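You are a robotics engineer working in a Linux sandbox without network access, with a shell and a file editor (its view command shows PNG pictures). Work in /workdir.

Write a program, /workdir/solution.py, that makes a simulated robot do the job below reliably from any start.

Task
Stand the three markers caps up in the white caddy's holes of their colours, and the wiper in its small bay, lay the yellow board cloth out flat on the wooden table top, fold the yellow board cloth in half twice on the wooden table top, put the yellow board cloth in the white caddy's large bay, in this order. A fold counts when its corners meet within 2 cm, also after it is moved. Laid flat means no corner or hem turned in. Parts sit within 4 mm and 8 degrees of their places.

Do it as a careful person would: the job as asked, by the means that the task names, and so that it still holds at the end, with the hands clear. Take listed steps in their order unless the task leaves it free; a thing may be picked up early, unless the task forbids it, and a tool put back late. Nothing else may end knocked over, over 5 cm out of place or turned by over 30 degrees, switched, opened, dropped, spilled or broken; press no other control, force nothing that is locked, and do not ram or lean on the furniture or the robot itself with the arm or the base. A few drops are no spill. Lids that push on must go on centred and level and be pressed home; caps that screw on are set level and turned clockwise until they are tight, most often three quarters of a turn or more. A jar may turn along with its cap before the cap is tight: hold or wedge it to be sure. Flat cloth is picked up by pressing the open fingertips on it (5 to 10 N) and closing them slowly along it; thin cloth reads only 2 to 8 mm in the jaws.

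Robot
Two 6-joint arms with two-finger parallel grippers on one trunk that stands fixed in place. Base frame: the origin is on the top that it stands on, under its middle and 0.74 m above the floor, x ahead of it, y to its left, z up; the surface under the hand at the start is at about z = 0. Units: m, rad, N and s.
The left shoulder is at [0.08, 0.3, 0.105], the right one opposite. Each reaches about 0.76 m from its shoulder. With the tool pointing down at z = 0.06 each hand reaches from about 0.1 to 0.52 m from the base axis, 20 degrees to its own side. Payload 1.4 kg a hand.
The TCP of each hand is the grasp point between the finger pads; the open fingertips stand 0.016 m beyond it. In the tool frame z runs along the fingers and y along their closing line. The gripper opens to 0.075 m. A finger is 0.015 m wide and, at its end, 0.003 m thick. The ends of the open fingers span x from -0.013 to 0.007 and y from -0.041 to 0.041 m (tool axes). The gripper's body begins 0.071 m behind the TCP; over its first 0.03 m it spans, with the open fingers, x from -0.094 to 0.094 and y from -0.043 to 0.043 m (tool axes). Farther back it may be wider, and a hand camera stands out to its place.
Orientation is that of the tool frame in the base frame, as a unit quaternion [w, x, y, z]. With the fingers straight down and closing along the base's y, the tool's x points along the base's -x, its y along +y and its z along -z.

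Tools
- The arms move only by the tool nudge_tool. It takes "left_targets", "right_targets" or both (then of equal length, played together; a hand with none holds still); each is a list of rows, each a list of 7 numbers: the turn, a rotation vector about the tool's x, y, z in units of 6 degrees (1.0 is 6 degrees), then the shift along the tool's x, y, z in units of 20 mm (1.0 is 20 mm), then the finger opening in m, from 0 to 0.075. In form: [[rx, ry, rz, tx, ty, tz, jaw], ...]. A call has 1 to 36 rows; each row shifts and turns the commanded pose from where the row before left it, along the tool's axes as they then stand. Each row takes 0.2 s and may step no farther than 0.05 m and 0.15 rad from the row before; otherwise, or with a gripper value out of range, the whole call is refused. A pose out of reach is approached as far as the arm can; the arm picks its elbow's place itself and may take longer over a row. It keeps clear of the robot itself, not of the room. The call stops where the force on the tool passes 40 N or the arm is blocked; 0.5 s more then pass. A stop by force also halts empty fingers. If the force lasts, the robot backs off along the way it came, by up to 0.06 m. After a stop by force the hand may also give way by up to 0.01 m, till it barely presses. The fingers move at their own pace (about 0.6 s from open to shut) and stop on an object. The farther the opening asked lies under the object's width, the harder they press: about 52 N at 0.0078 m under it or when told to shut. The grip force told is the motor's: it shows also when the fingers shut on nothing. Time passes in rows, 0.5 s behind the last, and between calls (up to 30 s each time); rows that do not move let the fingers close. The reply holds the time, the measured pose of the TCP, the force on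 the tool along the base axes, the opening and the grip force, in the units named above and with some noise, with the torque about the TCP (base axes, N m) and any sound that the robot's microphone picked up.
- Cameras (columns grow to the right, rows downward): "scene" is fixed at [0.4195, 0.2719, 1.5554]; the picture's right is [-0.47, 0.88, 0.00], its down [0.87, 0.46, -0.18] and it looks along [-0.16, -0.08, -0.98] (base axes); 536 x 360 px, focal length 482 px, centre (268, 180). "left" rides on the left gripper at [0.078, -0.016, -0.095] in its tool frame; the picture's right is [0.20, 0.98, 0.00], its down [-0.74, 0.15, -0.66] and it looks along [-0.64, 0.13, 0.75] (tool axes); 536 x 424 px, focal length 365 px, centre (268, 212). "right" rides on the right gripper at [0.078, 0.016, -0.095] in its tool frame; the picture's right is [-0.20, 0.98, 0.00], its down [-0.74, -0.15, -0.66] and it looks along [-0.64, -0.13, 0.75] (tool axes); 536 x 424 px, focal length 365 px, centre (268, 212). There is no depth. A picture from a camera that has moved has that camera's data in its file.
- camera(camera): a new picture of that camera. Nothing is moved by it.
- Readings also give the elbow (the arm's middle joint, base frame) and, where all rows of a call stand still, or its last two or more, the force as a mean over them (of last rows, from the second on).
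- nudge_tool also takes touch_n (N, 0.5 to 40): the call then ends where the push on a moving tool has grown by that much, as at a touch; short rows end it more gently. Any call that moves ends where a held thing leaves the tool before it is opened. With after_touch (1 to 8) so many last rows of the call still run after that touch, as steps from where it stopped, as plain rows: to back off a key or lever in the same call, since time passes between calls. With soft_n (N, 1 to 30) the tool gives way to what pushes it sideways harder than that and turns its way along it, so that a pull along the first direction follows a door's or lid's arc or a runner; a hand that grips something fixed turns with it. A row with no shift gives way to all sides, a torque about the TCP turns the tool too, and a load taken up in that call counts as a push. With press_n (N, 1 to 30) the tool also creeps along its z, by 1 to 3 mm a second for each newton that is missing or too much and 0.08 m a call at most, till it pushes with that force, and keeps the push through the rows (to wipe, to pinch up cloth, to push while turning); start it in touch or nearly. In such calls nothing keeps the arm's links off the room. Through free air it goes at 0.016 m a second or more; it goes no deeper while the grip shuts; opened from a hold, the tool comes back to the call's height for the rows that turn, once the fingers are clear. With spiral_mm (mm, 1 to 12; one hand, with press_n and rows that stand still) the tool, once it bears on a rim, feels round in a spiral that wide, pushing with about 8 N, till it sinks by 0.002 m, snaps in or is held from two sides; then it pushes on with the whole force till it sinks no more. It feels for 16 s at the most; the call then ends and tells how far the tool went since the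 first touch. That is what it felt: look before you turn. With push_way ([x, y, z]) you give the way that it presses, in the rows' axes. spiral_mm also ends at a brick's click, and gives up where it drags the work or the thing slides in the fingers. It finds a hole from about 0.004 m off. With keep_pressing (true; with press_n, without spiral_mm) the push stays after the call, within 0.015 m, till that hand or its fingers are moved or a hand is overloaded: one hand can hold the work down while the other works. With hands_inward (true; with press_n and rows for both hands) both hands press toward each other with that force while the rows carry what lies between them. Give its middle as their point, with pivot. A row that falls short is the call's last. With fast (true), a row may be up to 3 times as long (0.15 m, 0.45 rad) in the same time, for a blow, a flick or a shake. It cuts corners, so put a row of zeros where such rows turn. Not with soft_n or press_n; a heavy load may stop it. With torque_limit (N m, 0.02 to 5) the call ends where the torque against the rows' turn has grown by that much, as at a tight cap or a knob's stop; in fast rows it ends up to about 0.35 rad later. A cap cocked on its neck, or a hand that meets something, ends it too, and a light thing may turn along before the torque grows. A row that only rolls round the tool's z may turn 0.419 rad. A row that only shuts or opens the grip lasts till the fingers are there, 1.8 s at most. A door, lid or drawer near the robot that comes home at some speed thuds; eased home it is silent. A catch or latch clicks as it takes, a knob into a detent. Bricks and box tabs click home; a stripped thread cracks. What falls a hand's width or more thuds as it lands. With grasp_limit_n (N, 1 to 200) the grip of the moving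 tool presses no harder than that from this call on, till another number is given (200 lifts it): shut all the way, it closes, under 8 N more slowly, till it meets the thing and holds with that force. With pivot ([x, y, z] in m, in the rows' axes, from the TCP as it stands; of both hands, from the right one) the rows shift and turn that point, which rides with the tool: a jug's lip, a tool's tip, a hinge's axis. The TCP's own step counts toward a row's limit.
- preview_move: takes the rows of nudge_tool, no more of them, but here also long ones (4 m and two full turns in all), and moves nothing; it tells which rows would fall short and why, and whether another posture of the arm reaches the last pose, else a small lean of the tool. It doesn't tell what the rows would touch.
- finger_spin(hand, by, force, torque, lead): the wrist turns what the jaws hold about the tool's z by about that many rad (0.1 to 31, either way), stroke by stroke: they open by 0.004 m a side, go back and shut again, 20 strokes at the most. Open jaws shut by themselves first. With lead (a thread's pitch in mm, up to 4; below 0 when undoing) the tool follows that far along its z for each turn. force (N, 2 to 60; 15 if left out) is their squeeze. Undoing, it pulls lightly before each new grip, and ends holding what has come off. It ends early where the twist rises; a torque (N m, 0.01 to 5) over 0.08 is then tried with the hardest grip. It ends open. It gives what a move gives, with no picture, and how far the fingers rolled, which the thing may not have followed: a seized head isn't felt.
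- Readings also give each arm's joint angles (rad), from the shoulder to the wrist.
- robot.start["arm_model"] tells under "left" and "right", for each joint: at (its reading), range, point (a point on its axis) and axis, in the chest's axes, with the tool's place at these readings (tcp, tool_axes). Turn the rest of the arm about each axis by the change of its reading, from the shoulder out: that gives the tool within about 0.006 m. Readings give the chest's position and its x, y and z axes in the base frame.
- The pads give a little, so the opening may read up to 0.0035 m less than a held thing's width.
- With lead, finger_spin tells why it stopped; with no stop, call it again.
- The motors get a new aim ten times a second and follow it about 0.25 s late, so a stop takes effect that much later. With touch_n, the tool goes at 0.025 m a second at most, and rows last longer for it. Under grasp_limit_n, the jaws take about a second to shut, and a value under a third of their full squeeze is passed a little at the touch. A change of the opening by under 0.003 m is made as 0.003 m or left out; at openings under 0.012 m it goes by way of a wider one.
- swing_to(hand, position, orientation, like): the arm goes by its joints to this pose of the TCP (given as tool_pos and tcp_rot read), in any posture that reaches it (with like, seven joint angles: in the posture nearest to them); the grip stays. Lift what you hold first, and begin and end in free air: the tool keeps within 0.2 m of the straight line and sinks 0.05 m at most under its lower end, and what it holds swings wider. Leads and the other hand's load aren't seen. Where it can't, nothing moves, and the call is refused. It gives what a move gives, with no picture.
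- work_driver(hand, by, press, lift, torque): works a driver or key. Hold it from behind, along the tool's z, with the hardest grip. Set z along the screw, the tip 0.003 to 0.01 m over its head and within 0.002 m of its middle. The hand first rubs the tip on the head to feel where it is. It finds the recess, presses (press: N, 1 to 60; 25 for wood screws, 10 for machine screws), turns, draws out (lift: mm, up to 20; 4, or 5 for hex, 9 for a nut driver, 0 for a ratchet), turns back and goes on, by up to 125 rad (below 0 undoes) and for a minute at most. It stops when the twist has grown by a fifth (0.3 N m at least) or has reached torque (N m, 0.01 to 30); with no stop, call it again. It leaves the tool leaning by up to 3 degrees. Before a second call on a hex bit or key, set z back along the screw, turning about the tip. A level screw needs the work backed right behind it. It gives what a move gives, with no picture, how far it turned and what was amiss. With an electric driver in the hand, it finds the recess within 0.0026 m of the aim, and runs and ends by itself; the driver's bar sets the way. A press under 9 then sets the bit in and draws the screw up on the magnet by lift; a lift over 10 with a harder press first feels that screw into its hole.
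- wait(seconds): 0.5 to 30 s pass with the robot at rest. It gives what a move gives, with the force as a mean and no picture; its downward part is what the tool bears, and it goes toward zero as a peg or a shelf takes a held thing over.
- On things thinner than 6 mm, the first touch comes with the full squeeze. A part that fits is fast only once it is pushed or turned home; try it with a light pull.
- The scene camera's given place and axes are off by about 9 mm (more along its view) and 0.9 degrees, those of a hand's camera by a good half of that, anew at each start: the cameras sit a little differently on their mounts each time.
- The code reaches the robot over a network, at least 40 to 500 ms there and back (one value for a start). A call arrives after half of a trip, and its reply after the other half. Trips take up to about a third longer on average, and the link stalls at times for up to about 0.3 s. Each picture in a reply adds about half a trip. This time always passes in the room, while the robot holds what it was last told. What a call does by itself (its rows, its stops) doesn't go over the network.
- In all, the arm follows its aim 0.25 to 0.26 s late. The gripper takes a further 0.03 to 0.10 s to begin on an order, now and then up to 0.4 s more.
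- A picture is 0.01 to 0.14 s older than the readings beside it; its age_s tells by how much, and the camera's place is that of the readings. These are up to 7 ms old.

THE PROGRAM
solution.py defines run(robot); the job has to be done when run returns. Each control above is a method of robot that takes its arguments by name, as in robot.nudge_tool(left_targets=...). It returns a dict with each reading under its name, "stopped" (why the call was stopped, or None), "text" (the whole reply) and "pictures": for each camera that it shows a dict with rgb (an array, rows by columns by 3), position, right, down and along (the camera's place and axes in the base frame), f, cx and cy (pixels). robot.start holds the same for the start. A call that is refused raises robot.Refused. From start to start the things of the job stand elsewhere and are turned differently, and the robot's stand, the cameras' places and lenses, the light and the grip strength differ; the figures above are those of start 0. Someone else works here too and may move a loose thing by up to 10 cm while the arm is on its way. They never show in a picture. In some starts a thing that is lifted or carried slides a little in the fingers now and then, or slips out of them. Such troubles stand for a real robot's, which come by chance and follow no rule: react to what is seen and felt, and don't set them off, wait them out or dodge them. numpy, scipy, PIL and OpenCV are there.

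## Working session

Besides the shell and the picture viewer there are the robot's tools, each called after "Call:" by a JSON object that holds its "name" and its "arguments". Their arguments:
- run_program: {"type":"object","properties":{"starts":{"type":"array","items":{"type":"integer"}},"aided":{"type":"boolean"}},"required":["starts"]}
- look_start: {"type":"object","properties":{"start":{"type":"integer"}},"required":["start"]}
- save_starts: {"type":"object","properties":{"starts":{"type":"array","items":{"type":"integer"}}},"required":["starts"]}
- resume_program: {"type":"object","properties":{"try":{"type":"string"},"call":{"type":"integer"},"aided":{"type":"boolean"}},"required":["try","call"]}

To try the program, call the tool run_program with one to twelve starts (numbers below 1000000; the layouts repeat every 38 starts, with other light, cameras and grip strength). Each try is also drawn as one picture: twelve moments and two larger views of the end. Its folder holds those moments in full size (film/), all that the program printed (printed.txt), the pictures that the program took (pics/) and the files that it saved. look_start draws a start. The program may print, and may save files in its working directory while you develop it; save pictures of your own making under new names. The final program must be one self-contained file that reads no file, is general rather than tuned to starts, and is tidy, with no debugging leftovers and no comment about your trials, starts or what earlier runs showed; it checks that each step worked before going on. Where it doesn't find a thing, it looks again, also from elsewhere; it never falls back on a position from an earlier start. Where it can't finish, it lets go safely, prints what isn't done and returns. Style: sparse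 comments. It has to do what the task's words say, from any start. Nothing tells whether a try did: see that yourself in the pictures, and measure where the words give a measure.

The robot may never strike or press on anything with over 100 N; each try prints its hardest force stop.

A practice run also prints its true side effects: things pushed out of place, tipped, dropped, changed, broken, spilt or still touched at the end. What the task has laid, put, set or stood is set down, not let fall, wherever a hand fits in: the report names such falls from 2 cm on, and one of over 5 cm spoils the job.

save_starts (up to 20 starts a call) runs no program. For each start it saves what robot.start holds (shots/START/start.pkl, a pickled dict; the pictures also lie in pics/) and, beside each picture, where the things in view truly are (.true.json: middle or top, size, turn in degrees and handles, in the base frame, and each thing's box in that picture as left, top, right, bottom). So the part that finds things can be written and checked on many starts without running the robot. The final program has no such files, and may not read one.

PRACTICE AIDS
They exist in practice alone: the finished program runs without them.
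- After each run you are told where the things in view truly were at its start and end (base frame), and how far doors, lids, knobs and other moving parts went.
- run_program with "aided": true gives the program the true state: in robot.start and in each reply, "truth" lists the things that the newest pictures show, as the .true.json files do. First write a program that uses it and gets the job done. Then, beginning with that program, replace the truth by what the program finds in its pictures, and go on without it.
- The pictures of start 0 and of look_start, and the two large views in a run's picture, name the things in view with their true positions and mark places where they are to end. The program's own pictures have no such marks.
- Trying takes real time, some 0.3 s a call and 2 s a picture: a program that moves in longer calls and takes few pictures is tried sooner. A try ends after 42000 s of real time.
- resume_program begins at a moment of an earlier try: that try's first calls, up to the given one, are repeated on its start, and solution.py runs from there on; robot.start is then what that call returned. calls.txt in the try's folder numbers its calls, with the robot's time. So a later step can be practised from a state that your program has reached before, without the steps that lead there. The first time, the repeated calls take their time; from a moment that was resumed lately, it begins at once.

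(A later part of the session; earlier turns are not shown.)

```bash
cd /workdir && cat dev/src/j_cloth.py dev/src/k_main.py
```

```text
AHEAD, LEFT = heading(0), heading(np.pi / 2)
HEM_INSET, HEM_LEAN = 0.045, rad(17)
CORNERS_APART, PASSES = 0.015, 220


def square_at(middle, depth=CLOTH_SIDE, width=CLOTH_SIDE):
    return [middle + AHEAD * x * depth / 2 + LEFT * y * width / 2 for x, y in ((-1, 1), (-1, -1), (1, -1), (1, 1))]


class Cloth:
    """Spreads, folds and stows the cloth."""

    def __init__(self, bench):
        self.bench, self.body, self.hands = bench, bench.body, Hands(bench)
        self.left, self.right = bench.left, bench.right
        self.spot, self.table_edge, self.looks, self.shares = None, None, [], []
        self.folds, self.is_smooth, self.smoothings, self.slides, self.setbacks = 0, False, 0, 0, 0
        self.sides = cycle(rad([0, -50, 40]))

    def find_spot(self):
        """Picks the free place, before both arms and at the table's far edge, where the cloth is to lie."""
        views = self.hands.look_at({self.left: np.array([0.42, 0.2, 0]), self.right: np.array([0.3, -0.06, 0])})
        bare, ranges = top_view(views, ["wood", "yellow"], 0.0)
        blocked = cv2.morphologyEx(np.uint8((bare < 0.5) & (ranges < 2)), cv2.MORPH_OPEN, np.ones((5, 5), np.uint8)) > 0
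        beyond = np.where(blocked & (TABLE.x > 0.35), TABLE.x, 0.5).min(1)
        self.table_edge = float(np.median(beyond[np.abs(TABLE.y[:, 0] - 0.15) < 0.1]))
        x = self.table_edge - 0.017 - CLOTH_SIDE / 2
        clutter = TABLE.y[blocked & (np.abs(TABLE.x - x) < CLOTH_SIDE / 2) & (TABLE.y < 0.02)]
        self.spot = np.array([x, max(0.1, clutter.max(initial=-1) + 0.012 + CLOTH_SIDE / 2), 0])

    def lay(self, span, turning, aside=0.0, draw=0.025):
        """Lets the cloth hang from both hands and draws it over the table's edge onto its spot; from higher up, it comes nearer."""
        hands, left, right, (x, y, _) = self.hands, self.left, self.right, self.spot + aside * LEFT
        start, line = (tips_of(left) + tips_of(right)) / 2, bearing(tips_of(left) - tips_of(right))
        yaws = {arm: yaw_of(arm) + (np.pi / 2 - line) * (arm in turning) for arm in (left, right)}
        out, near = self.table_edge + 0.055, x - CLOTH_SIDE / 2 + 0.018
        span = max(span, 0.175)
        lean = HEM_LEAN + 3.5 * max(0.205 - span, 0)

        def abreast(*middles):
            return {arm: [(middle + sign * LEFT * span / 2, yaws[arm], toward(-sign * LEFT, lean)) for middle in middles]
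                    for arm, sign in ((left, 1), (right, -1))}

        halfway = heading((line + np.pi / 2) / 2) * span / 2
        lifts = {arm: [(at_height(start + sign * halfway, 0.16), yaw_of(arm), toward(-sign * unit(halfway), lean))]
                 for arm, sign in ((left, 1), (right, -1))}
        hands.carry({arm: lifts[arm] + route for arm, route in abreast((0.42, y, 0.34)).items()}, 0.2)
        if max(left.width, right.width) < 0.00115:
            raise Setback("the cloth is held too weakly to hang beyond the table")
        hands.carry(abreast((out, y, 0.34)), 0.2)
        hands.carry(abreast((out, y, 0.17), (near + max(0.055 - draw, 0), y, draw), (near, y, 0.012)), 0.2)
        hands.let_go([left, right], 0.034, -0.008 * AHEAD)

    def hindrance(self, points):
        """How far each point is from where the left hand can easily take cloth: in reach, off the caddy's walls and the markers."""
        reach, local = np.linalg.norm(points - self.left.base, axis=1), apply(inverse(self.bench.caddy), points)[:, :2]
        room = np.maximum(BAY_HALF - np.abs(local - LARGE_BAY[:2]).max(1), (np.abs(local) - CADDY_HALF).max(1))
        flaws = [0.17 - reach, reach - 0.42, points[:, 0] - self.table_edge + 0.03, 5 * (0.045 - room)]
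        flaws += [0.17 - np.linalg.norm(points[:, :2] - post[:2], axis=1) for post in self.body.posts]
        return np.maximum(flaws, 0).sum(0)

    def take_hold(self, outline, quad):
        """Takes loose cloth by its outline, on another side each time, and folded cloth by its top layer."""
        if self.folds or distance(outline.points.mean(0), self.bay()) < 0.12:
            depths = cv2.distanceTransform(outline.mask, cv2.DIST_L2, 3) * TABLE.step
            points = np.stack([TABLE.x, TABLE.y, 0 * TABLE.x], 2)[depths > 0.7 * min(depths.max(), 0.04)]
            offsets = np.linalg.norm(points - quad.on_side(1, 0.047) - 0.03 * quad.inward[1], axis=1)
            self.hands.pluck(self.left, at_height(points[np.argmin(offsets + 2 * self.hindrance(points))], 0.008))
        else:
            points = outline.points
            best = int(np.argmax(points @ heading(next(self.sides))))
            steps = np.abs(wrap(np.arange(len(points)) - best - 40 * (outline.share > 0.45), len(points)))
            index = int(np.argmin(steps * TABLE.step + 10 * self.hindrance(points)))
            self.hands.scoop({self.left: Grasp(points[index], outline.inward(index), 0.028, tilt=rad(3.5))})

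    def unfurl(self, outline, quad):
        """Hung from any point, the cloth ends in a corner; hung from both of them, in a corner next to that one."""
        hands, left, right, (x, y, _) = self.hands, self.left, self.right, self.spot
        self.body.park(right)
        try:
            self.take_hold(outline, quad)
        finally:
            self.folds, self.shares = 0, []
        top = self.spot + [0.025, 0, 0.6]
        hands.carry({left: [(at_height(tips_of(left), 0.25), yaw_of(left), UPRIGHT), (top, bearing(top - left.base), UPRIGHT)]}, 0.22)
        hands.catch(right, tips_of(left))
        reach, out = heading(rad(80)) * min(distance(tips_of(left), tips_of(right)) - 0.03, 0.3) / 2, self.table_edge + 0.07
        for middles in ([(x + 0.1, y + 0.07, 0.34), (out, y + 0.06, 0.32)], [(out, y + 0.06, 0.16), (x - 0.11, y + 0.08, 0.03)]):
            hands.carry({left: [(middle + reach, 0.0, UPRIGHT) for middle in middles],
                         right: [(middle - reach, rad(80), toward(heading(1.2), rad(25))) for middle in middles]}, 0.2)
        hands.let_go([left])
        third = hands.find_tip(left, np.cross(unit(reach), UP), np.array([x + 0.08, y + 0.04, 0]))
        hem = max(third.edges, key=lambda edge: edge @ (tips_of(right) - third.tip))
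        hands.scoop({left: Grasp(third.tip + 0.04 * hem, unit(third.inward - hem * (third.inward @ hem)))})
        self.lay(min(distance(tips_of(left), tips_of(right)) + 0.01, CLOTH_SIDE - 0.07), [left], 0.015, 0.09)

    def hem_grasps(self, quad, side):
        """Both hands on the near or the far hem, away from its corners so that these stay flat."""
        return {arm: Grasp(quad.on_side(side, sign * HEM_INSET), quad.inward[side], yaw=bearing(sign * quad.along[side]), lean=HEM_LEAN)
                for arm, sign in ((self.left, 1 - side), (self.right, side - 1))}

    def spread(self, outline, quad):
        """Lays the cloth anew from its better hem or, if it is bunched or that doesn't help, from scratch."""
        flaws = {side: abs(quad.lengths[side] - CLOTH_SIDE) + quad.dents[side] + 0.01 * (side == 0) for side in (0, 2)}
        sides = [side for side in sorted(flaws, key=flaws.get) if flaws[side] < 0.08
                 and all(0.168 < grasp.point[0] < self.table_edge - 0.012 for grasp in self.hem_grasps(quad, side).values())]
        needed, self.is_smooth = min(self.shares[-1] + 0.03, 0.9) if self.shares else 0.52, False
        if sides and not self.folds and quad.share > needed and self.setbacks < 3 and len(self.shares) < 6:
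            side = sides[self.setbacks % len(sides)]
            self.hands.scoop(self.hem_grasps(quad, side))
            span = max(distance(tips_of(self.left), tips_of(self.right)), min(quad.lengths[side], CLOTH_SIDE) - 2 * HEM_INSET)
            self.lay(span, [self.left, self.right])
            self.shares.append(quad.share)
        else:
            self.unfurl(outline, quad)

    def stretch(self, corners, way, z, pulls=None):
        """Pats down the corners of a hem, pulls it along if asked, and strokes it out to them.
        Each arm has a corner and the way out to it."""
        self.hands.pat({arm: (corner - 0.011 * (out + way), unit(out + way)) for arm, (corner, out) in corners.items()}, z)
        self.hands.touch({arm: (corner - 0.06 * out - 0.014 * way, way) for arm, (corner, out) in corners.items()}, z)
        self.hands.stroke({arm: [pulls[arm] if pulls else STILL, 0.058 * out] for arm, (_, out) in corners.items()})

    def smooth(self, quad):
        """Pulls the open cloth square onto its spot and smooths its near hem."""
        grasps, skew = self.hem_grasps(quad, 0), bearing(quad.inward[0] - quad.inward[2])
        self.is_smooth, self.smoothings = True, self.smoothings + 1
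        self.left.jaw = self.right.jaw = 0.004
        self.body.travel({arm: first_in_reach(arm, grasp.poses(arm), 0.04) @ BACKED for arm, grasp in grasps.items()})
        points = np.array([grasp.point for grasp in grasps.values()])
        pulls = self.spot + (points - quad.corners.mean(0)) @ rot(skew * UP) - points
        pulls[:, 0] = np.maximum(pulls[:, 0] - max(pulls[:, 0].max(), 0), np.minimum(0.178 - points[:, 0], 0))
        pulls[:, 1] = np.clip(pulls[:, 1].mean(), -0.015, 0.015)
        self.stretch({self.left: (quad.corners[0], -quad.along[0]), self.right: (quad.corners[1], quad.along[0])},
                     -quad.inward[0], 0.002, dict(zip(grasps, pulls)))

    def fold_over(self, quad, side, grasps, z, peak, overhang):
        """Lays this side on the opposite one. The hem comes to lie beyond the fingertips, which stop short by that.
        Returns the way that it went and, for each arm, the corner and the way out to it."""
        hands, way, along = self.hands, unit(quad.inward[side] - quad.inward[side - 2]), -quad.along[side - 2]
        insets = {arm: (grasp.point - quad.corners[side + (arm is self.right)]) @ quad.along[side] for arm, grasp in grasps.items()}
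        outs = {arm: -along * np.sign(inset) for arm, inset in insets.items()}
        corners = {arm: quad.corners[side - 1 - (arm is self.right)] for arm in grasps}
        yaws = {arm: yaw_of(arm) for arm in grasps}

        def swing(*places):
            ends = {arm: corners[arm] + along * insets[arm] - way * overhang[0] - outs[arm] * overhang[1] for arm in grasps}
            hands.carry({arm: [(grasp.point + (ends[arm] - grasp.point) * share + min(height, peak) * UP, yaws[arm],
                                toward(-outs[arm], grasp.lean)) for share, height in places] for arm, grasp in grasps.items()}, 0.13)

        swing((0.26, 0.072), (0.5, 0.1), (0.72, 0.078))
        for places in ([(0.95, 0.033), (1.0, 0.011)], [(1.0, 0.011)]):
            corners = {arm: hands.sight(arm, corners[arm], way, outs[arm], z) for arm in grasps}
            swing(*places)
        hands.let_go(list(grasps), aside=0.012 * way)
        return {arm: (corners[arm], outs[arm]) for arm in grasps}, way

    def fold_once(self, quad):
        """Lays the near half on the far half. A missed grasp rucks the hem, which then has to be smoothed anew."""
        grasps, self.is_smooth = self.hem_grasps(quad, 0), False
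        self.hands.scoop(grasps, tries=1)
        corners, way = self.fold_over(quad, 0, grasps, 0.002, 0.08, (0.015, 0))
        self.folds, self.smoothings, self.looks = 1, 0, list(quad.corners[2:] - 0.08 * AHEAD)
        self.stretch(corners, way, 0.004)

    def fold_again(self, strip):
        """Lays the left half on the right half."""
        self.hands.pin(self.right, strip.corners.mean(0) - 0.01 * LEFT)
        grasp = self.hands.shovel(self.left, strip, 2, 0.065, 0.03, self.right)
        self.body.park(self.right)
        self.fold_over(strip, 3, {self.left: grasp}, 0.004, 0.045, (grasp.depth - 0.005, 0.003))
        self.folds, self.slides, self.is_smooth, self.looks = 2, 0, False, [strip.corners[2] - 0.07 * AHEAD + 0.04 * LEFT]

    def flatten(self, packet):
        """Pats down the open corner of the folded cloth."""
        self.is_smooth, self.looks, self.left.jaw = True, [packet.corners[2] - 0.07 * AHEAD + 0.04 * LEFT], 0.004
        self.body.park(self.right)
        self.body.travel({self.left: self.left.within_reach(pointing(packet.corners.mean(0) + 0.07 * UP, 0.0))})
        inward = packet.inward[1] + packet.inward[2]
        self.hands.pat({self.left: (packet.corners[2] + 0.011 * inward, -unit(inward))}, 0.008)

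    def stow(self, packet):
        """Draws the folded cloth by its spine over the rim and into the bay."""
        hands, arm = self.hands, self.left
        self.body.park(self.right)
        self.bench.caddy_in(self.bench.look_over(arm, apply(self.bench.caddy, LARGE_BAY), back=0.13))
        bay, across = self.bay() - 0.011 * AHEAD, self.bench.caddy[:3, 1]
        hands.shovel(arm, packet, 4, packet.lengths[3] / 2, -0.04)
        way = across * np.sign(across[1])
        yaw = yaw_of(arm) + wrap(bearing(way) - bearing(-packet.inward[3]))
        hands.carry({arm: [(bay + way * s + z * UP, yaw, UPRIGHT) for s, z in ((-0.25, 0.04), (-0.13, 0.06), (-0.03, 0.06))]})
        hands.carry({arm: [(bay + way * s + z * UP, yaw, UPRIGHT) for s, z in ((0.016, 0.04), (0.034, 0.018))]}, 0.08)
        hands.let_go([arm], 0.03)
        self.looks = [bay]

    def slide(self, middle):
        """Draws the folded cloth to the middle of the bay under one fingertip, which shifts no layer."""
        arm, step = self.left, self.bay() + 0.007 * (LEFT - AHEAD) - middle
        self.slides, self.looks, arm.jaw = self.slides + 1, [self.bay()], 0.004
        self.body.travel({arm: arm.within_reach(pointing(middle + 0.075 * UP, bearing(middle - arm.base)), margin=0.1)})
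        self.hands.touch({arm: (middle, STILL)}, 0.012)
        self.hands.stroke({arm: [step + 0.006 * unit(step)]})

    def bay(self):
        return at_height(apply(self.bench.caddy, LARGE_BAY), 0)

    def room_in_bay(self, points):
        return BAY_HALF - np.abs(apply(inverse(self.bench.caddy), points) - LARGE_BAY)[..., :2].max()

    def corners_meet(self, arm, quad, corner, turns=(0,)):
        """Whether close looks, from these sides, show the layers' corners together."""
        point, inward = at_height(quad.corners[corner], 0.006), unit(quad.inward[corner] + quad.inward[corner - 1])
        views = (self.hands.peer(arm, point, rot(rad(turn) * UP) @ inward) for turn in turns)
        return all(corner_spread(view, point, inward, 0.0035 * self.folds) < CORNERS_APART for view in views)

    def set_down(self):
        """Draws whatever is still held onto the table, by one hand, and takes the hands off it."""
        other, arm = sorted((self.right, self.left), key=lambda arm: (holds_cloth(arm), arm.jaw == 0))
        x, y, z = tips_of(arm)
        if arm.jaw == 0 and z > (0.03 if y < 0.45 else 0.07):
            over, end = (min(x, self.spot[0]), self.spot[1], z), self.spot + [-0.11, 0, 0.04]
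            with suppress(Setback):
                self.body.grip({other: 0.03})
                self.body.park(other)
            try:
                self.hands.carry({arm: [(point, yaw_of(arm), UPRIGHT) for point in (over, end)]})
            except Setback:
                with suppress(Setback):
                    self.body.travel({arm: arm.within_reach(pointing(end + TIP * UP, bearing(end - arm.base)))}, 0.15)
        with suppress(Setback):
            self.hands.let_go([arm, other])

    def put_away(self):
        self.find_spot()
        for _ in range(PASSES):
            try:
                if self.advance():
                    return
                self.setbacks = 0
            except Setback:
                self.setbacks += 1
                self.set_down()
        raise Failed("the cloth could not be folded and put away")

    def advance(self):
        """Measures the cloth and takes the step that its shape calls for. A bad fold is undone. True once the job is done."""
        looks, self.looks = self.looks, square_at(self.spot - 0.03 * AHEAD, 0.23, 0.26)
        outline = self.hands.measure(looks, (0.002, 0.004, 0.008)[self.folds], -0.1 if self.folds else 0.08)
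        quad, middle, folds = outline.quad(AHEAD), outline.points.mean(0), self.folds * (self.setbacks < 3)
        is_stowed = folds == 2 and outline.share > 0.18 and self.room_in_bay(outline.points) > -0.008
        is_in_sight = is_stowed and (self.room_in_bay(quad.corners[2]) > 0.012 or self.slides >= 2)
        if is_in_sight and self.corners_meet(self.left, quad, 2, (-12, 12)):
            return True
        if folds == 2 and not is_in_sight and self.room_in_bay(middle) > 0.045 and self.slides < 3:
            self.slide(middle)
        elif folds == 2 and middle[1] < 0.23 and self.is_packet(quad):
            self.stow(quad)
        elif folds == 2 and middle[1] < 0.23 and not self.is_smooth and quad.measures(CLOTH_SIDE / 2, CLOTH_SIDE / 2, 0.03, 0.03):
            self.flatten(quad)
        elif folds and self.is_strip(quad):
            self.fold_again(quad)
        elif self.is_smooth and self.is_flat(quad) and self.is_handy(quad):
            self.fold_once(quad)
        elif not self.is_smooth and self.is_open(quad) and self.is_handy(quad):
            self.smooth(quad)
        else:
            self.spread(outline, quad)
        return False

    def is_packet(self, quad):
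        return quad.measures(CLOTH_SIDE / 2, CLOTH_SIDE / 2, 0.025, 0.022) and self.corners_meet(self.right, quad, 2)

    def is_strip(self, quad):
        """A hem that is shorter than the fold is rucked or has a corner turned in."""
        return (quad.measures(CLOTH_SIDE / 2, CLOTH_SIDE, 0.018, 0.022) and quad.lengths[2] > quad.lengths[0] - 0.011
                and self.corners_meet(self.left, quad, 3) and self.corners_meet(self.right, quad, 2))

    def is_open(self, quad):
        return quad.measures(CLOTH_SIDE, CLOTH_SIDE, 0.045, 0.03) and quad.share > 0.92

    def is_flat(self, quad):
        """The demands ease a little once the cloth has been smoothed several times in vain."""
        ease = min(1 + 0.08 * max(self.smoothings - 3, 0), 1.5)
        return (quad.measures(CLOTH_SIDE - 0.003, CLOTH_SIDE - 0.003, 0.012 * ease, 0.011 * ease) and quad.share > 0.92
                and quad.blunts.max() < 0.0105 * ease and quad.skews.max() < rad(3.5) * ease)

    def is_handy(self, quad):
        xs = quad.corners[:, 0]
        return np.abs(quad.corners - square_at(self.spot)).max() < 0.065 and xs.min() > 0.166 and xs.max() < self.table_edge + 0.012


def run(robot):
    bench = Bench(robot)
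    parts, cloth = Parts(bench), Cloth(bench)
    steps = {"standing the markers in their holes": lambda: [parts.stand_marker(colour) for colour in bench.hole_colours[::-1]],
             "putting the wiper in its bay": parts.stow_wiper,
             "spreading, folding and stowing the cloth": cloth.put_away}
    try:
        bench.survey()
        for name in list(steps):
            steps[name]()
            del steps[name]
    except (Failed, robot.Refused) as error:
        print(f"Stopped: {error}. Not done: {'; '.join(steps)}.")
        with suppress(Failed, robot.Refused):
            (parts.put_back if len(steps) > 1 else cloth.set_down)()
    with suppress(Failed, robot.Refused):
        bench.body.park(bench.left, bench.right)
```

```bash
cd /workdir && cat dev/src/i_hands.py
```

```text
FINGER_END = np.array([0.003, 0, TIP])
UPRIGHT = STILL = np.zeros(3)
WRIST_TURN = rad(102)
SHOVEL_DEPTH = 0.024
BACKED = frame([0, 0, -0.03], np.eye(3))


def tips_of(arm):
    return apply(arm.pose, FINGER_END)


def tilt_of(arm):
    """The turn that takes an upright hand to this one the shortest way."""
    fingers = arm.pose[:3, 2]
    return unit(np.cross(-UP, fingers)) * np.arccos(np.clip(-fingers[2], -1, 1))


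def yaw_of(arm):
    return bearing(-rot(-tilt_of(arm)) @ arm.pose[:3, 0])


def toward(way, angle):
    """The tilt that swings the fingertips this way."""
    return np.cross(way, UP) * angle


def with_tips_at(point, axes):
    return frame(point - axes @ FINGER_END, axes)


def blade(point, way, jaw):
    """The pose that has the lower fingertip at the point, lying nearly flat and pointing this way."""
    axes = rot(toward(way, rad(68))) @ pointing(UP, bearing(way) + np.pi / 2)[:3, :3]
    return with_tips_at(point + axes[:, 1] * np.sign(axes[2, 1]) * jaw / 2, axes)


def downward(poses):
    """The way down in the axes of hands that are posed alike."""
    return unit(sum(-pose[2, :3] for pose in poses)).tolist()


def holds_cloth(arm):
    return arm.jaw == 0 and arm.width > 0.00015 and arm.squeeze > 4


def hanging_tip(view, line):
    """Where the lowest point of the hanging cloth is seen, as far off as this upright line, and how wide the cloth looks
    just above it; or None. Cloth seen at a glancing angle is as pale as wood, so only what is above the horizon counts."""
    camera = view.camera
    way, rays = at_height(line - camera.position, 0), camera.rays(np.dstack(np.indices(view.clear.shape)[::-1]))
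    points = camera.position + rays * (way @ way / np.maximum(rays @ way, 1e-6))[..., None]
    aside = (points - line) @ np.cross(UP, unit(way))
    zone = (view.clear > 0.5) & (np.abs(aside) < 0.13) & (points[..., 2] > camera.position[2] - 0.004)
    labels, count = ndimage.label(zone & (view.likeness("yellowish") > 0.5))
    cloth = (labels > 0) & (np.bincount(labels[view.likeness("yellow") > 0.5], minlength=count + 1)[labels] >= 30)
    if not cloth.any():
        return None
    points, aside = points[cloth], aside[cloth]
    lowest = points[:, 2].argmin()
    band = (np.abs(points[:, 2] - points[lowest, 2] - 0.018) < 0.002) & (np.abs(aside - aside[lowest]) < 0.04)
    return points[lowest], np.ptp(aside[band]) if band.any() else 0.0


def edge_on(sights):
    """The yaw along which a flap looks narrowest, from ways that it was seen along and its widths."""
    yaws = rad(np.arange(0, 180, 5))
    shapes = np.abs(np.sin(yaws[:, None] - [bearing(way) for _, way, _ in sights])) + 0.15
    return yaws[np.argmax(shapes @ [width for *_, width in sights] / np.linalg.norm(shapes, axis=1))]


class Grasp:
    """Where to take the cloth: across a point of its outline, closing along the way inward. One fingertip comes down
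    on the table, a gap before the outline, the other one so deep on the cloth. With no yaw given it may close askew."""

    def __init__(self, point, inward, depth=0.016, gap=0.009, tilt=rad(2.8), yaw=None, lean=0.0):
        self.point, self.inward, self.yaw, self.lean = point, inward, yaw, lean
        self.depth, self.gap, self.tilt = depth, gap, tilt

    @property
    def jaw(self):
        return self.depth + self.gap

    def poses(self, arm):
        out, is_free = unit(self.point - arm.base), self.yaw is None
        wanted = bearing(out) if is_free else self.yaw
        options = (product((0, 15, -15, 30, -30, 45, -45), (0, 5, -5, 10, -10, 15, 20, 25, -15, -20), (0, 180)) if is_free
                   else product((0, 10, -10, 20, -20), range(0, 25, 4), [0]))
        for turn, lean, flip in rad(sorted(options, key=lambda option: np.abs(option) @ [1.5, 1.2, 0.1])):
            inward = rot(turn * UP) @ self.inward
            yaw = wanted + wrap(bearing(inward) + np.pi / 2 - wanted, np.pi) + flip
            axes = rot(toward(inward, self.tilt)) @ pointing(UP, yaw, self.lean + lean)[:3, :3]
            yield with_tips_at(self.point - inward * self.gap + axes[:, 1] * np.sign(axes[:, 1] @ inward) * self.jaw / 2, axes)


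def first_in_reach(arm, poses, margin):
    """The first of these grasps that the hand can hover over, press down in and lift."""
    for pose in poses:
        joints = arm.solve(pose @ BACKED, margin=margin)
        if joints is not None and all(arm.solve(shifted(pose, z * UP), joints, margin) is not None for z in (-0.003, 0.014)):
            return pose
    raise Setback(f"the {arm.side} hand cannot reach the cloth")


class Hands:
    """Looks at, pinches and carries cloth."""

    def __init__(self, bench):
        self.bench, self.body = bench, bench.body
        self.left, self.right = bench.left, bench.right

    def postures(self, arm, rows):
        """Joint readings for rows of fingertip position, yaw and tilt, leaning outward by as little more as it takes."""
        route, lean = [arm.joints], 0.0
        for row in rows:
            out, axes = unit(at_height(row, 0) - arm.base), rot(row[4:]) @ pointing(UP, row[3])[:3, :3]
            for lean in np.arange(max(lean - rad(7.5), 0), rad(116), rad(2.5)):
                joints = arm.solve(with_tips_at(row[:3], rot(toward(out, lean)) @ axes), route[-1], 0.06)
                if joints is not None and joints @ ELBOW > 0.42:
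                    break
            else:
                raise Setback(f"the {arm.side} hand cannot reach {np.round(row[:3], 2)}")
            route.append(joints)
        return route

    def carry(self, routes, speed=0.15):
        """Moves the fingertips in straight lines through each arm's list of (point, yaw, tilt)."""
        stops = {arm: np.array([np.hstack(stop) for stop in [(tips_of(arm), yaw_of(arm), tilt_of(arm))] + route])
                 for arm, route in routes.items()}
        counts = np.max([np.linalg.norm(np.diff(rows[:, :3], axis=0), axis=1) for rows in stops.values()], 0) // 0.03 + 1
        joints = {}
        for arm, rows in stops.items():
            out = np.array([bearing(row[:3] - arm.base) for row in rows])
            rows[:, 3] = out + wrap(rows[:, 3] - out)
            rows[1:, 3] = np.clip(rows[:, 3], out - WRIST_TURN, out + WRIST_TURN)[1:]
            joints[arm] = self.postures(arm, np.concatenate([np.linspace(a, b, int(count) + 1)[1:]
                                                             for a, b, count in zip(rows, rows[1:], counts)]))
        holding, done = [arm for arm in routes if holds_cloth(arm)], 0
        for _ in range(3):
            stopped = self.body.follow({arm: route[min(done + 1, len(route) - 1):] for arm, route in joints.items()}, speed)
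            if not all(map(holds_cloth, holding)):
                raise Setback("the cloth slipped out")
            if not stopped:
                return
            done = int(np.argmin(sum(np.linalg.norm(np.subtract(route, arm.joints), axis=1) for arm, route in joints.items())))
        raise Setback(stopped)

    def shift(self, arms, step):
        self.carry({arm: [(tips_of(arm) + step, yaw_of(arm), tilt_of(arm))] for arm in arms})

    def let_go(self, arms, jaw=0.04, aside=STILL):
        """Opens the jaws and lifts the hands. Moving aside meanwhile gives a hem room to spring flat."""
        self.body.grip({arm: 0.013 if aside.any() else jaw for arm in arms})
        for arm in arms:
            arm.jaw = jaw
        if aside.any():
            self.shift(arms, aside)
        self.shift(arms, 0.05 * UP + aside)

    def touch(self, places, z):
        """Lays the shut fingertips on each arm's point. They come in an arc, going the given way, to push over what stands up."""
        for arm in places:
            arm.jaw = 0.004
        for arc in ([(0.03, 0.04)], [(0.024, 0.026), (0.012, 0.012), (0, 0), (0, -0.001)]):
            self.carry({arm: [(at_height(point - way * back, z + height), yaw_of(arm), tilt_of(arm)) for back, height in arc]
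                        for arm, (point, way) in places.items()}, 0.1)

    def pat(self, places, z):
        self.touch(places, z - 0.004)
        self.shift(places, 0.035 * UP)

    def stroke(self, routes):
        """Slides the fingertips through each arm's steps, pressing lightly, and lifts them."""
        counts = np.max([np.linalg.norm(route, axis=1) for route in routes.values()], 0) // 0.011 + 1
        paths = {arm: np.cumsum([STILL] * 3 + [step / count for step, count in zip(route, counts) for _ in range(int(count))], 0)
                 for arm, route in routes.items()}
        self.body.play({arm: [shifted(arm.read_pose, step) for step in path] for arm, path in paths.items()},
                       press_n=2, push_way=downward(arm.pose for arm in routes))
        self.lift(routes)

    def pin(self, arm, point):
        """Holds the cloth down under the open fingertips."""
        arm.jaw = 0.05
        self.body.travel({arm: arm.within_reach(pointing(point + 0.06 * UP, bearing(point - arm.base)), margin=0.1)})
        self.carry({arm: [(at_height(point, 0.003), yaw_of(arm), tilt_of(arm))]}, 0.08)
        self.body.grip({arm: arm.jaw}, 4, press_n=2, push_way=downward([arm.pose]))

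    def lift(self, arms):
        self.body.play({arm: [shifted(arm.read_pose, height * UP) for height in (0.015, 0.03, 0.05)] for arm in arms})

    def sight(self, arm, corner, way, out, z):
        """Where a corner that points this way and outward truly is, as far as the hand's camera shows it."""
        outline = Outline([self.look(arm)], z)
        hem, tip = outline.edge(corner - 0.024 * out, -way, 0.045), outline.tip(way + out)
        if hem is not None:
            corner = corner + way * ((hem - corner) @ way)
        if tip is not None and distance(tip.tip, corner) < 0.025:
            corner = corner + out * ((tip.tip - corner) @ out + 0.002)
        return corner

    def scoop(self, grasps, tries=4):
        """Takes the cloth; a hand that has closed on nothing tries again, a little deeper."""
        missed = grasps
        for _ in range(tries):
            poses = self.hover(missed)
            self.pinch(missed, poses)
            missed = {arm: grasp for arm, grasp in grasps.items() if not holds_cloth(arm)}
            if not missed:
                return
            for grasp in missed.values():
                grasp.depth += 0.002
        raise Setback("the fingers closed on nothing")

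    def pluck(self, arm, point):
        """Pinches up the top layer of the cloth at this point."""
        for turn, half in ((90, 0.018), (90, 0.022), (110, 0.022), (70, 0.026)):
            grasp = Grasp(point, heading(bearing(point - arm.base) + rad(turn)), half, half, 0.0)
            pose, arm.jaw = first_in_reach(arm, grasp.poses(arm), 0.04), grasp.jaw
            self.body.travel({arm: pose @ BACKED})
            self.pinch({arm: grasp}, {arm: pose})
            if holds_cloth(arm):
                return
        raise Setback("the fingers closed on nothing")

    def hover(self, grasps):
        """Brings the open hands over their grasps and looks where the outline is. Returns the poses to press in."""
        for arm, grasp in grasps.items():
            arm.jaw = grasp.jaw
        self.body.travel({arm: first_in_reach(arm, grasp.poses(arm), 0.04) @ BACKED for arm, grasp in grasps.items()})
        poses = {}
        for arm, grasp in grasps.items():
            grasp.point = Outline([self.look(arm)]).edge(grasp.point, grasp.inward)
            if grasp.point is None:
                raise Setback("the cloth has moved")
            axes = arm.pose[:3, :3]
            poses[arm] = first_in_reach(arm, sorted(grasp.poses(arm), key=lambda pose: distance(pose[:3, :3], axes)), 0.0)
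        return poses

    def pinch(self, grasps, poses):
        """Presses the open fingertips down, closes them and lifts them a little."""
        body = self.body
        body.glide({arm: [shifted(pose, 0.01 * UP), shifted(pose, -0.003 * UP)] for arm, pose in poses.items()}, 0.07)
        press = dict(press_n=6, push_way=downward(poses.values()))
        body.grip({arm: arm.jaw for arm in poses}, 2, **press)
        for arm, grasp in grasps.items():
            grasp.point = at_height(tips_of(arm), 0) + grasp.inward * ((grasp.point - tips_of(arm)) @ grasp.inward)
        for rows in (1, 2, 2, 2):
            if not body.grip({arm: 0.0 for arm in poses}, rows, **press):
                break
        # Pressing leaves the aim far under the table top; a call of its own brings it back.
        lift = ((0.012, 0), (0.024, 0.002), (0.034, 0.007))
        body.play({arm: [shifted(arm.read_pose, height * UP + slack * grasp.inward) for height, slack in lift]
                   for arm, grasp in grasps.items()})

    def shovel(self, arm, quad, plies, inset, onward, pinning=None):
        """Takes folded cloth by its left side without dragging a layer: one finger slides in under the near fold, at the
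        corner, and swings round along that side. Then a pinning hand leaves, and this one turns upright, going so far
        onward. Returns its grasp."""
        body, across, inward, arm.jaw = self.body, quad.inward[0], quad.inward[3], 0.024 + 0.006 * plies
        body.travel({arm: arm.within_reach(pointing(quad.on_side(3, -0.03) + 0.05 * UP, bearing(inward) + np.pi / 2))})
        outline = Outline([self.look(arm)], 0.002 + 0.001 * plies)
        side, fold = outline.edge(quad.on_side(3, -0.03), inward), outline.edge(quad.on_side(0, 0.025), across)
        if side is None or fold is None:
            raise Setback("the cloth has moved")
        corner = fold + inward * ((side - fold) @ inward)
        held = side + quad.along[3] * (inset - (side - quad.corners[3]) @ quad.along[3])
        for way in (rot(slant * UP) @ inward for slant in rad([45, 38, 31, 24])):
            start, under = (blade(corner + 0.0075 * np.cross(way, UP) + way * reach, way, arm.jaw) for reach in (-0.013, 0.035))
            if all(arm.solve(pose, margin=0.05) is not None for pose in (start, shifted(start, 0.03 * UP), under)):
                break
        for slant in rad([0, 4, 8, 12, 16]):
            end = blade(held + SHOVEL_DEPTH * inward, rot(slant * UP) @ inward, arm.jaw)
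            if arm.solve(end) is not None:
                break
        try:
            body.go(arm, shifted(start, 0.03 * UP))
            body.go(arm, shifted(start, 0.002 * UP), speed=0.05)
            press = dict(press_n=2, push_way=downward([start]))
            body.grip({arm: arm.jaw}, 2, **press)
            body.go(arm, under, end, speed=0.026, **press)
            body.play({arm: [shifted(arm.read_pose, -0.0012 * k * UP) for k in range(1, 5)]}, [0.75, 0.5, 0.25, 0])
            body.grip({arm: 0.0})
            if not holds_cloth(arm) or arm.width < 0.001 + 0.0004 * plies:
                body.grip({arm: 0.02})
                body.go(arm, shifted(arm.pose, -0.045 * inward), speed=0.08)
                raise Setback("the finger did not get under the cloth")
            return Grasp(held + quad.along[3] * ((tips_of(arm) - held) @ quad.along[3]), inward, (tips_of(arm) - held) @ inward)
        finally:
            if pinning:
                self.lift([pinning])
                self.shift([pinning], 0.09 * inward + 0.03 * UP)
            self.carry({arm: [(at_height(tips_of(arm) + share * onward * inward, z), yaw_of(arm), tilt)
                              for share, z, tilt in ((0.2, 0.035, 0.7 * tilt_of(arm)), (1, 0.042, UPRIGHT))]}, 0.13)

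    def catch(self, arm, top):
        """Takes the lowest corner of the cloth that hangs from this point, with the jaws along its faces."""
        tip, out, sights, jammed = top - 0.35 * UP, bearing(top - arm.base), {}, np.inf
        arm.jaw = JAW_OPEN
        for count, turn in enumerate(rad([-25, 10, 45, 10] * 4)):
            self.body.travel({arm: arm.within_reach(pointing(tip - 0.125 * heading(out + turn) + 0.025 * UP, out + turn, rad(75)))})
            view = self.look(arm)
            eye, seen, miss = view.camera.position, hanging_tip(view, tip), np.inf
            if seen is None or seen[0][2] < eye[2]:
                tip = tip + 0.07 * UP if seen is None else seen[0] - 0.04 * UP
            else:
                sights[turn] = (eye, unit(seen[0] - eye), seen[1])
                tip, miss = crossing([sight[:2] for sight in sights.values()]) if len(sights) > 1 else (seen[0], np.inf)
            tip = np.clip(tip, top - [0.08, 0.08, 0.42], top + [0.08, 0.08, -0.2])
            if len(sights) == 3 and miss < 0.006 + 0.0006 * count:
                jammed, sights = self.close_on(arm, tip, edge_on(sights.values()), jammed), {}
                if holds_cloth(arm):
                    return
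        raise Setback("the hanging corner was not caught")

    def close_on(self, arm, tip, best, jammed):
        """Shuts the jaws on the hanging tip, along a yaw near the best one, which it returns. The hand comes from below,
        so that it pushes nothing aside, and lets go unless it holds the tip flat."""
        options = product(bearing(tip - arm.base) + rad(np.arange(-55, 61, 5)), rad([116, 110, 104, 98, 90]))
        for yaw, lean in sorted(options, key=lambda way: abs(wrap(way[0] - best, np.pi)) - 2 * way[1] + (abs(way[0] - jammed) < 0.6)):
            axes = pointing(UP, yaw, lean)[:3, :3]
            grasp = frame(tip - axes @ [0.003, 0, 0], axes)
            back = shifted(grasp, -0.1 * heading(yaw) - 0.015 * UP)
            postures = (arm.solve(pose, margin=0.06) for pose in (grasp, back))
            if apply(back, HAND_POINTS)[:, 2].min() > 0.065 and all(
                    joints is not None and self.body.gap(self.left.joints, joints) > ARM_GAP for joints in postures):
                self.body.travel({arm: back})
                self.body.go(arm, grasp, speed=0.08)
                self.body.play({arm: [arm.read_pose] * 4}, [0.75, 0.5, 0.25, 0])
                if not holds_cloth(arm) or arm.width > 0.0045:
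                    self.body.grip({arm: JAW_OPEN})
                    self.body.go(arm, back)
                return yaw
        raise Setback("the hanging corner is out of reach")

    def look(self, arm=None):
        view = self.bench.look(arm)
        for other in (self.left, self.right):
            if other is not arm:
                view.hide(other.skeleton(other.joints), 0.055)
        return view

    def viewpoint(self, arm, point):
        """Joint readings that have the point in the upper half of the picture, clear of the fingers."""
        out, near = bearing(point - arm.base), 0.215 - distance(point[:2], arm.base[:2])
        yaw = out - np.sign(arm.base[1]) * rad(75) * (near > 0)
        for lean in rad(np.arange(0, 60, 3)):
            pose = pointing(0.125 * UP, yaw, lean)
            eye = pose @ arm.mount
            ray = eye[:3, :3] @ [0, -0.28, 1]
            pose = shifted(pose, at_height(point - eye[:3, 3] + ray * eye[2, 3] / ray[2], 0) + max(near, 0) * heading(out))
            joints = arm.solve(self.body.over_posts(pose), margin=0.04)
            if joints is not None:
                return joints
        raise Setback(f"the {arm.side} hand cannot look at {np.round(point, 2)}")

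    def peer(self, arm, point, inward):
        """A slanting view of the point, from outside and close by, right between the open fingers."""
        ray, out, wanted = unit(FINGER_END - arm.mount[:3, 3]), unit(at_height(point, 0) - arm.base), unit(inward - 1.7 * UP)
        options = [(rot(toward(out, lean)) @ pointing(UP, bearing(inward) + turn, pitch)[:3, :3], lean)
                   for turn, lean, pitch in rad(list(product(range(-72, 73, 8), range(0, 49, 8), range(-24, 25, 6))))]
        for axes, _ in sorted(options, key=lambda option: distance(option[0] @ ray, wanted) + 0.15 * option[1])[:250]:
            way, lowest = axes @ ray, ((HAND_POINTS - FINGER_END) @ axes[2]).min()
            joints = arm.solve(with_tips_at(point + way * (0.043 - point[2] - lowest) / way[2], axes), margin=0.06)
            if joints is not None:
                arm.jaw = JAW_OPEN
                self.body.travel({arm: joints})
                return self.look(arm)
        raise Setback(f"the {arm.side} hand cannot look at {np.round(point, 2)}")

    def look_at(self, points):
        """A view of each arm's point."""
        postures = {arm: self.viewpoint(arm, point) for arm, point in points.items()}
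        if len(points) > 1 and self.body.gap(postures[self.left], postures[self.right]) < ARM_GAP:
            return [view for arm in points for view in self.look_at({arm: points[arm]})]
        for arm in points:
            arm.jaw = JAW_OPEN
        self.body.travel(postures)
        return [self.look(arm) for arm in points]

    def look_around(self, points, divide=0.08):
        """Views of all the points, each by the arm on its side of the divide."""
        queues = {self.left: [p for p in points if p[1] > divide], self.right: [p for p in points if p[1] <= divide]}
        views = []
        while any(queues.values()):
            views += self.look_at({arm: queue.pop(0) for arm, queue in queues.items() if queue})
        return views

    def measure(self, points, z=0.002, divide=0.08):
        """The cloth's whole outline. The looks begin at these points."""
        views, visited = self.look_around(points, divide), list(points)
        if not views or Outline(views).share < 0.07:
            self.look()
            self.bench.views = self.bench.views[:1]
            visited.append(self.bench.search("cloth", cloth_middle, ["yellow"]))
            views += self.look_around(visited[-1:], divide)
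        for _ in range(5):
            outline = Outline(views, z)
            blind = outline.points[outline.ranges > 0.4]
            novelty = np.linalg.norm(blind[:, None] - visited, axis=2).min(1)
            if len(blind) < 12 or novelty.max() < 0.05:
                break
            visited.append(blind[np.argsort(novelty)[len(blind) * 3 // 4]])
            views += self.look_around(visited[-1:], divide)
        outline = Outline(views, z)
        if outline.share < 0.07:
            raise Setback("the cloth has moved")
        return outline

    def find_tip(self, arm, way, near):
        """The corner of the cloth that reaches farthest this way."""
        views = []
        for _ in range(5):
            views += self.look_at({arm: near})
            outline = Outline(views)
            corner = outline.tip(way)
            if corner is not None and distance(corner.tip, near) < 0.05:
                return corner
            near = outline.points[np.argmax(outline.points @ way)] if outline.found else near - 0.08 * way
        raise Setback("no corner was found")
```

```bash
cd /workdir && cat dev/src/h_outline.py; cat dev/build.sh; cat dev/hooks.py; cat dev/exp_s9.py; cat dev/var_stow.py
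```

```text
CLOTH_SIDE = 0.295
TABLE = Plan((-0.05, 0.65), (-0.3, 0.9), 0.002)


def top_view(views, colours, z):
    """How like the colours each cell of the table is, and how far off the nearest camera that saw it was."""
    total, weights = 0, 1e-9
    for view in views:
        eye = view.camera.position
        weight = (TABLE.draw(view, view.clear, z) > 0.99) / ((TABLE.x - eye[0]) ** 2 + (TABLE.y - eye[1]) ** 2 + eye[2] ** 2) ** 4
        total = total + weight * TABLE.draw(view, np.max([view.likeness(colour) for colour in colours], 0), z)
        weights = weights + weight
    return total / weights, np.float32(weights ** -0.125)


def line_strength(image):
    fine = image - cv2.GaussianBlur(image, (0, 0), 2.5)
    return np.max([np.hypot(*(cv2.filter2D(fine, -1, cv2.getGaborKernel((25, 25), 1.3, angle, 6, 0.3, phase)) for phase in (0, np.pi / 2)))
                   for angle in rad(np.arange(0, 180, 15))], 0)


def in_sight(fence, spot):
    """The cells that have no fence between them and this cell of the diagonal."""
    cells = np.indices(fence.shape)
    return ~np.any([fence[tuple(np.int32(cells + share * (spot - cells) + 0.5))] for share in np.linspace(0, 1, 120)], 0)


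def corner_spread(view, corner, inward, thickness):
    """How far apart the corners of a stack of cloth are. Hems show as fine lines, which fence off the top layer."""
    steps = np.arange(-0.03, 0.062, 0.0005)
    cells = corner + steps[:, None, None] * (rot(rad(45) * UP) @ inward) + steps[:, None] * (rot(rad(-45) * UP) @ inward)
    pixels = view.camera.project(cells)
    clear = sample(view.clear, pixels) > 0.99
    cloth = ndimage.binary_opening(clear & (sample(view.likeness("yellow"), pixels) > 0.5))
    if cloth.mean() < 0.15:
        return np.inf
    strength = line_strength(sample(view.log[..., :2].mean(2), pixels))
    lines = ndimage.label(clear & (strength > 2.5 * np.percentile(strength[cloth], 25)))[0]
    fence = (lines > 0) & (np.bincount(lines.ravel())[lines] > 60)
    patches = ndimage.label(ndimage.binary_opening(clear & in_sight(fence, 165), iterations=3))[0]
    top = patches == np.bincount(patches[-45:, -45:].ravel(), minlength=2)[1:].argmax() + 1
    if np.sum(top & cloth) < 2000:
        return np.inf
    for _ in range(4):
        level = ndimage.maximum_filter(np.where(top, strength, 0), 3)
        top |= (level > 0) & (strength > level)
    patches = ndimage.label(cloth | top)[0]
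    outer, upper = ([cells[mask][np.argmin(cells[mask] @ rot(turn * UP) @ inward)] for turn in rad([-fan, 0, fan])]
                    for mask, fan in ((patches == patches[top][0], 28), (top, 20)))
    ray = corner - view.camera.position
    return max(distance(outer[0], outer[2]), *(distance(a + ray * thickness / ray[2], b) for a, b in product(upper, outer)))


class Corner:
    """A corner of the cloth's outline: its tip, the ways along its edges and into it, and where these edges would meet."""

    def __init__(self, tip, lines):
        self.tip, self.edges, self.apex = tip, [way for _, way in lines], crossing(lines)[0]
        self.inward = unit(sum(self.edges))
        self.is_square = abs(self.edges[0] @ self.edges[1]) < 0.35


class Outline:
    """The cloth's outline on the table, pieced together from views."""

    def __init__(self, views, z=0.002):
        yellow, ranges = top_view(views, ["yellow"], z)
        self.mask = cv2.morphologyEx(np.uint8(yellow > 0.5), cv2.MORPH_OPEN, np.ones((3, 3), np.uint8))
        contours = cv2.findContours(cv2.morphologyEx(self.mask, cv2.MORPH_CLOSE, np.ones((7, 7), np.uint8)),
                                    cv2.RETR_EXTERNAL, cv2.CHAIN_APPROX_NONE)[0]
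        cells = max(contours, key=cv2.contourArea)[:, 0] if contours else np.zeros((1, 2), np.int32)
        self.share = cv2.contourArea(cells) * (TABLE.step / CLOTH_SIDE) ** 2
        self.found = self.share > 0.015
        cells = ndimage.gaussian_filter1d(cells.astype(float), 1.0, axis=0, mode="wrap")
        closed = np.r_[cells, cells[:1]]
        lengths = np.r_[0, np.cumsum(np.linalg.norm(np.diff(closed, axis=0), axis=1))]
        cells = np.stack([np.interp(np.arange(0, lengths[-1] + 1e-6, 1.0), lengths, column) for column in closed.T], 1)
        self.points = np.c_[TABLE.to_table(cells), np.zeros(len(cells))]
        self.ranges = sample(cv2.dilate(ranges, np.ones((5, 5), np.uint8)), cells, 10.0)
        self.seen = self.ranges < 2

    def stretch(self, index, steps):
        return (index + steps) % len(self.points)

    def inward(self, index):
        behind, ahead = self.points[self.stretch(index, np.array([-12, 12]))]
        return unit(np.cross(ahead - behind, UP))

    def corner(self, index, steps=range(3, 20)):
        lines = []
        for sign in (-1, 1):
            points = self.points[self.stretch(index, sign * np.array(steps))]
            way = np.linalg.svd(points - points.mean(0), full_matrices=False)[2][0]
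            lines.append((points.mean(0), way * np.sign(way @ (points[-1] - points[0]))))
        return Corner(self.points[index], lines)

    def tip(self, way):
        """The corner that reaches farthest this way, or None if it is not in sight."""
        index = int(np.argmax(self.points @ way))
        return self.corner(index) if self.found and self.seen[self.stretch(index, np.arange(-4, 5))].all() else None

    def edge(self, near, inward, radius=0.03):
        """Where the outline crosses the line that runs inward through this point, or None."""
        offsets = self.points[self.seen] - at_height(near, 0)
        along = offsets[(np.abs(offsets @ np.cross(UP, inward)) < 0.012) & (np.abs(offsets @ inward) < radius)] @ inward
        return at_height(near, 0) + inward * np.median(along) if self.found and len(along) > 2 else None

    def quad(self, ahead):
        """The four outermost corners, for sides that run about along and across this way."""
        angle = rad(cv2.minAreaRect(np.float32(self.points[:, :2] * 1000))[2])
        ahead = heading(bearing(ahead) + wrap(angle - bearing(ahead), np.pi / 2))
        return Quad(self, [int(np.argmax(self.points @ (x * ahead + y * np.cross(UP, ahead))))
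                           for x, y in ((-1, 1), (-1, -1), (1, -1), (1, 1))])


def cloth_middle(view):
    outline = Outline([view])
    return outline.points.mean(0) if outline.share > 0.06 else None


class Quad:
    """Corners: near left, near right, far right, far left. Side k runs from corner k to the next one."""

    def __init__(self, outline, indices):
        ends, self.share = [outline.corner(index, range(4, 25)) for index in indices], outline.share
        self.corners = np.array([end.apex if end.is_square and distance(end.apex, end.tip) < 0.015 else end.tip for end in ends])
        self.blunts = np.array([distance(outline.corner(index, range(12, 36)).apex, outline.points[index]) for index in indices])
        sides = np.roll(self.corners, -1, 0) - self.corners
        self.lengths = np.linalg.norm(sides, axis=1)
        self.along = sides / (self.lengths[:, None] + 1e-9)
        self.inward = np.cross(UP, self.along)
        self.skews = np.abs(np.arcsin((self.along * np.roll(self.along, 1, 0)).sum(1).clip(-1, 1)))
        depths = np.abs(((outline.points[:, None] - self.corners) * self.inward).sum(2))
        self.dents = np.array([depths[depths.argmin(1) == k, k].max(initial=0) for k in range(4)])

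    def on_side(self, k, inset):
        """The point of side k that is this far from its first corner or, below zero, from its second one."""
        return self.corners[(k + (inset < 0)) % 4] + self.along[k] * inset

    def measures(self, depth, width, slack, dent):
        """Whether it is a rectangle of this size."""
        return (np.abs(self.lengths - [width, depth, width, depth]).max() < slack and self.dents.max() < dent
                and self.skews.max() < rad(10))
#!/bin/bash
cd /workdir
cat dev/src/*.py > dev/lib.py
if [ -n "$1" ]; then cat dev/lib.py "${@/#/dev/}" > solution.py; else cp dev/lib.py solution.py; fi
python3 -m py_compile solution.py
from itertools import combinations
PRESSED = {}; KIND = ['job']; LAST = [None]; OUT = []
def say(*a): log(*a); OUT.append(' '.join(map(str, a)))
_grip = Body.grip
def grip(self, jaws, rows=1, **o):
    r = _grip(self, jaws, rows, **o)
    if 'press_n' in o and min(jaws.values()) > 0: PRESSED.update({a: (a.pose, a.width) for a in jaws})
    return r
Body.grip = grip
_pinch = Hands.pinch
def pinch(self, grasps, poses):
    edges = {a: g.point for a, g in grasps.items()}
    _pinch(self, grasps, poses)
    for a, g in grasps.items():
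        P, w = PRESSED[a]; y = P[:3, 1] * np.sign(P[:3, 1] @ g.inward); tips = apply(P, FINGER_END)
        log('SCOOP', dict(kind=KIND[0], arm=a.side[0], n=COUNT['call'], depth=mm(g.jaw - g.gap), gap=mm(g.gap), tilt=round(float(np.degrees(g.tilt)), 1),
            io=round(float(g.inward @ unit(g.point - a.base)), 2), lean=int(np.degrees(np.arcsin(abs(P[2, 0])))), true_tilt=round(float(np.degrees(np.arcsin(y[2]))), 1),
            true_gap=round(float((edges[a] - tips) @ g.inward + w / 2) * 1000, 1), z=round(float(tips[2]) * 1000, 1), w=round(a.width * 1000, 1), held=bool(holds_cloth(a))))
Hands.pinch = pinch
for _n in ('unfurl', 'spread', 'smooth', 'fold_once', 'fold_again', 'flatten', 'stow', 'slide', 'set_down'):
    spy(Cloth, _n, lambda s, *a, _n=_n: (KIND.__setitem__(0, _n), LAST.__setitem__(0, None)), lambda s, r, *a, _n=_n: LAST.__setitem__(0, _n))
def corners(bench):
    t = [t for t in bench.body.truth or [] if 'cloth' in t['name']]
    return np.array(t[0]['own_corners']) if t else None
def peek(hands, arms, tag):
    log('  PEEK', KIND[0], tag, [(a.side[0], hands.bench.look(a).n, mm(tips_of(a))) for a in arms]); T(hands.bench, tag)
spy(Hands, 'shovel', None, lambda s, r, arm, *a: (log('  SHOVEL w%.1f' % (arm.width * 1000)), peek(s, [arm], 'shovelled')))
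spy(Hands, 'pluck', lambda s, arm, p: log('  PLUCK', mm(p)), lambda s, r, arm, p: log('  PLUCKED w%.1f' % (arm.width * 1000)))
_corner_spread = corner_spread
def corner_spread(view, point, inward, thickness):
    KEEP.add(view.n); d = _corner_spread(view, point, inward, thickness); C = corners(BENCH[0]); ray = unit(view.camera.position - point); true = -1
    tag = 'fold_once' if thickness < .005 else 'stow' if point[1] > .5 else 'fold_again'
    log('  CLOSEUP', tag, view.arm.side[0], view.n, int(np.degrees(bearing(ray))), int(np.degrees(np.arcsin(ray[2]))), mm(point)); T(BENCH[0], 'closeup')
    if C is not None:
        C = C[np.argsort(np.linalg.norm(C - point, axis=1))[:2 if tag == 'fold_once' else 4]]; true = max(distance(a, b) for a, b in combinations(C, 2))
    say('  SPREAD', tag, view.arm.side[0], view.n, 'est %.1f true %.1f' % (min(d, .999) * 1000, true * 1000), 'in', int(np.degrees(bearing(inward)))); return d
spy(Cloth, 'room_in_bay', None, lambda s, r, p: r > -.05 and log('  room %.1f' % (r * 1000), np.ndim(p)))
spy(Hands, 'measure', None, lambda s, o, *a: (LAST[0] in ('fold_once', 'fold_again', 'flatten', 'stow', 'slide') and T(s.bench, 'RESULT ' + LAST[0]), KIND.__setitem__(0, 'job')))
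spy(Cloth, 'fold_once', lambda s, *a: S(s.bench, 'FLAT'))
PEEK = False; BEGAN = time.time(); CAP = 85 * 60
try: VAR = variant()
except Exception: VAR = dict(stow='corner', depth=24)
STOW[0] = VAR['stow']; SHOVEL_DEPTH = VAR['depth'] / 1000
_advance = Cloth.advance
def advance(self):
    age = time.time() - BEGAN
    if age > CAP - 360 and LAST[0] not in ('smooth', 'fold_once', 'fold_again', 'flatten', 'stow', 'slide') or age > CAP + 360: raise Failed('time')
    if not _advance(self): return False
    C = corners(self.bench); say('DONE', COUNT['call'], int(age / 60), C is not None and mm(max(distance(a, b) for a, b in combinations(C, 2)))); print(OUT[-1])
    if age > CAP - 1200: return True
    self.setbacks = 3; self.looks = [self.bay()]
    return _advance(self)
Cloth.advance = advance
run = guarded(run)
_shovel = Hands.shovel
def direct(self, arm, quad, plies, inset, onward):
    body, inward, point, arm.jaw = self.body, quad.inward[3], quad.on_side(3, inset), 0.05
    body.travel({arm: arm.within_reach(pointing(point + 0.05 * UP + 0.013 * inward, bearing(inward) + np.pi / 2))})
    point = Outline([self.look(arm)], 0.006).edge(point, inward)
    if point is None: raise Setback('the cloth has moved')
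    start = blade(point - 0.012 * inward, inward, arm.jaw)
    try:
        body.go(arm, shifted(start, 0.025 * UP)); body.go(arm, shifted(start, 0.002 * UP), speed=0.05)
        press = dict(press_n=2, push_way=downward([start])); body.grip({arm: arm.jaw}, 2, **press)
        body.go(arm, shifted(start, 0.038 * inward), speed=0.026, **press)
        body.play({arm: [shifted(arm.read_pose, -0.0012 * k * UP) for k in range(1, 5)]}, [0.75, 0.5, 0.25, 0]); body.grip({arm: 0.0})
        if not holds_cloth(arm) or arm.width < 0.0025:
            body.grip({arm: 0.02}); body.go(arm, shifted(arm.pose, -0.045 * inward), speed=0.08)
            raise Setback("the finger did not get under the cloth")
    finally:
        self.carry({arm: [(at_height(tips_of(arm) + share * onward * inward, z), yaw_of(arm), tilt) for share, z, tilt in ((0.2, 0.035, 0.7 * tilt_of(arm)), (1, 0.042, UPRIGHT))]}, 0.13)
    log('  SHOVEL w%.1f' % (arm.width * 1000)); peek(self, [arm], 'shovelled')
STOW = ['corner']
def shovel(self, arm, quad, plies, *a):
    how = STOW[0] if plies == 4 else 'corner'; log('  HOW', plies, how, SHOVEL_DEPTH)
    return (direct if how == 'direct' else _shovel)(self, arm, quad, plies, *a)
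Hands.shovel = shovel
def _shut(self, r, paths, openings=None, **o):
    if openings is not None and len(paths) == 1 and KIND[0] in ('fold_again', 'stow'):
        arm = next(iter(paths)); v = BENCH[0].look(arm); KEEP.add(v.n); log('  SHUT', KIND[0], v.n, mm(tips_of(arm)), 'w%.1f' % (arm.width * 1000)); T(BENCH[0], 'shut')
spy(Body, 'play', None, _shut)
```

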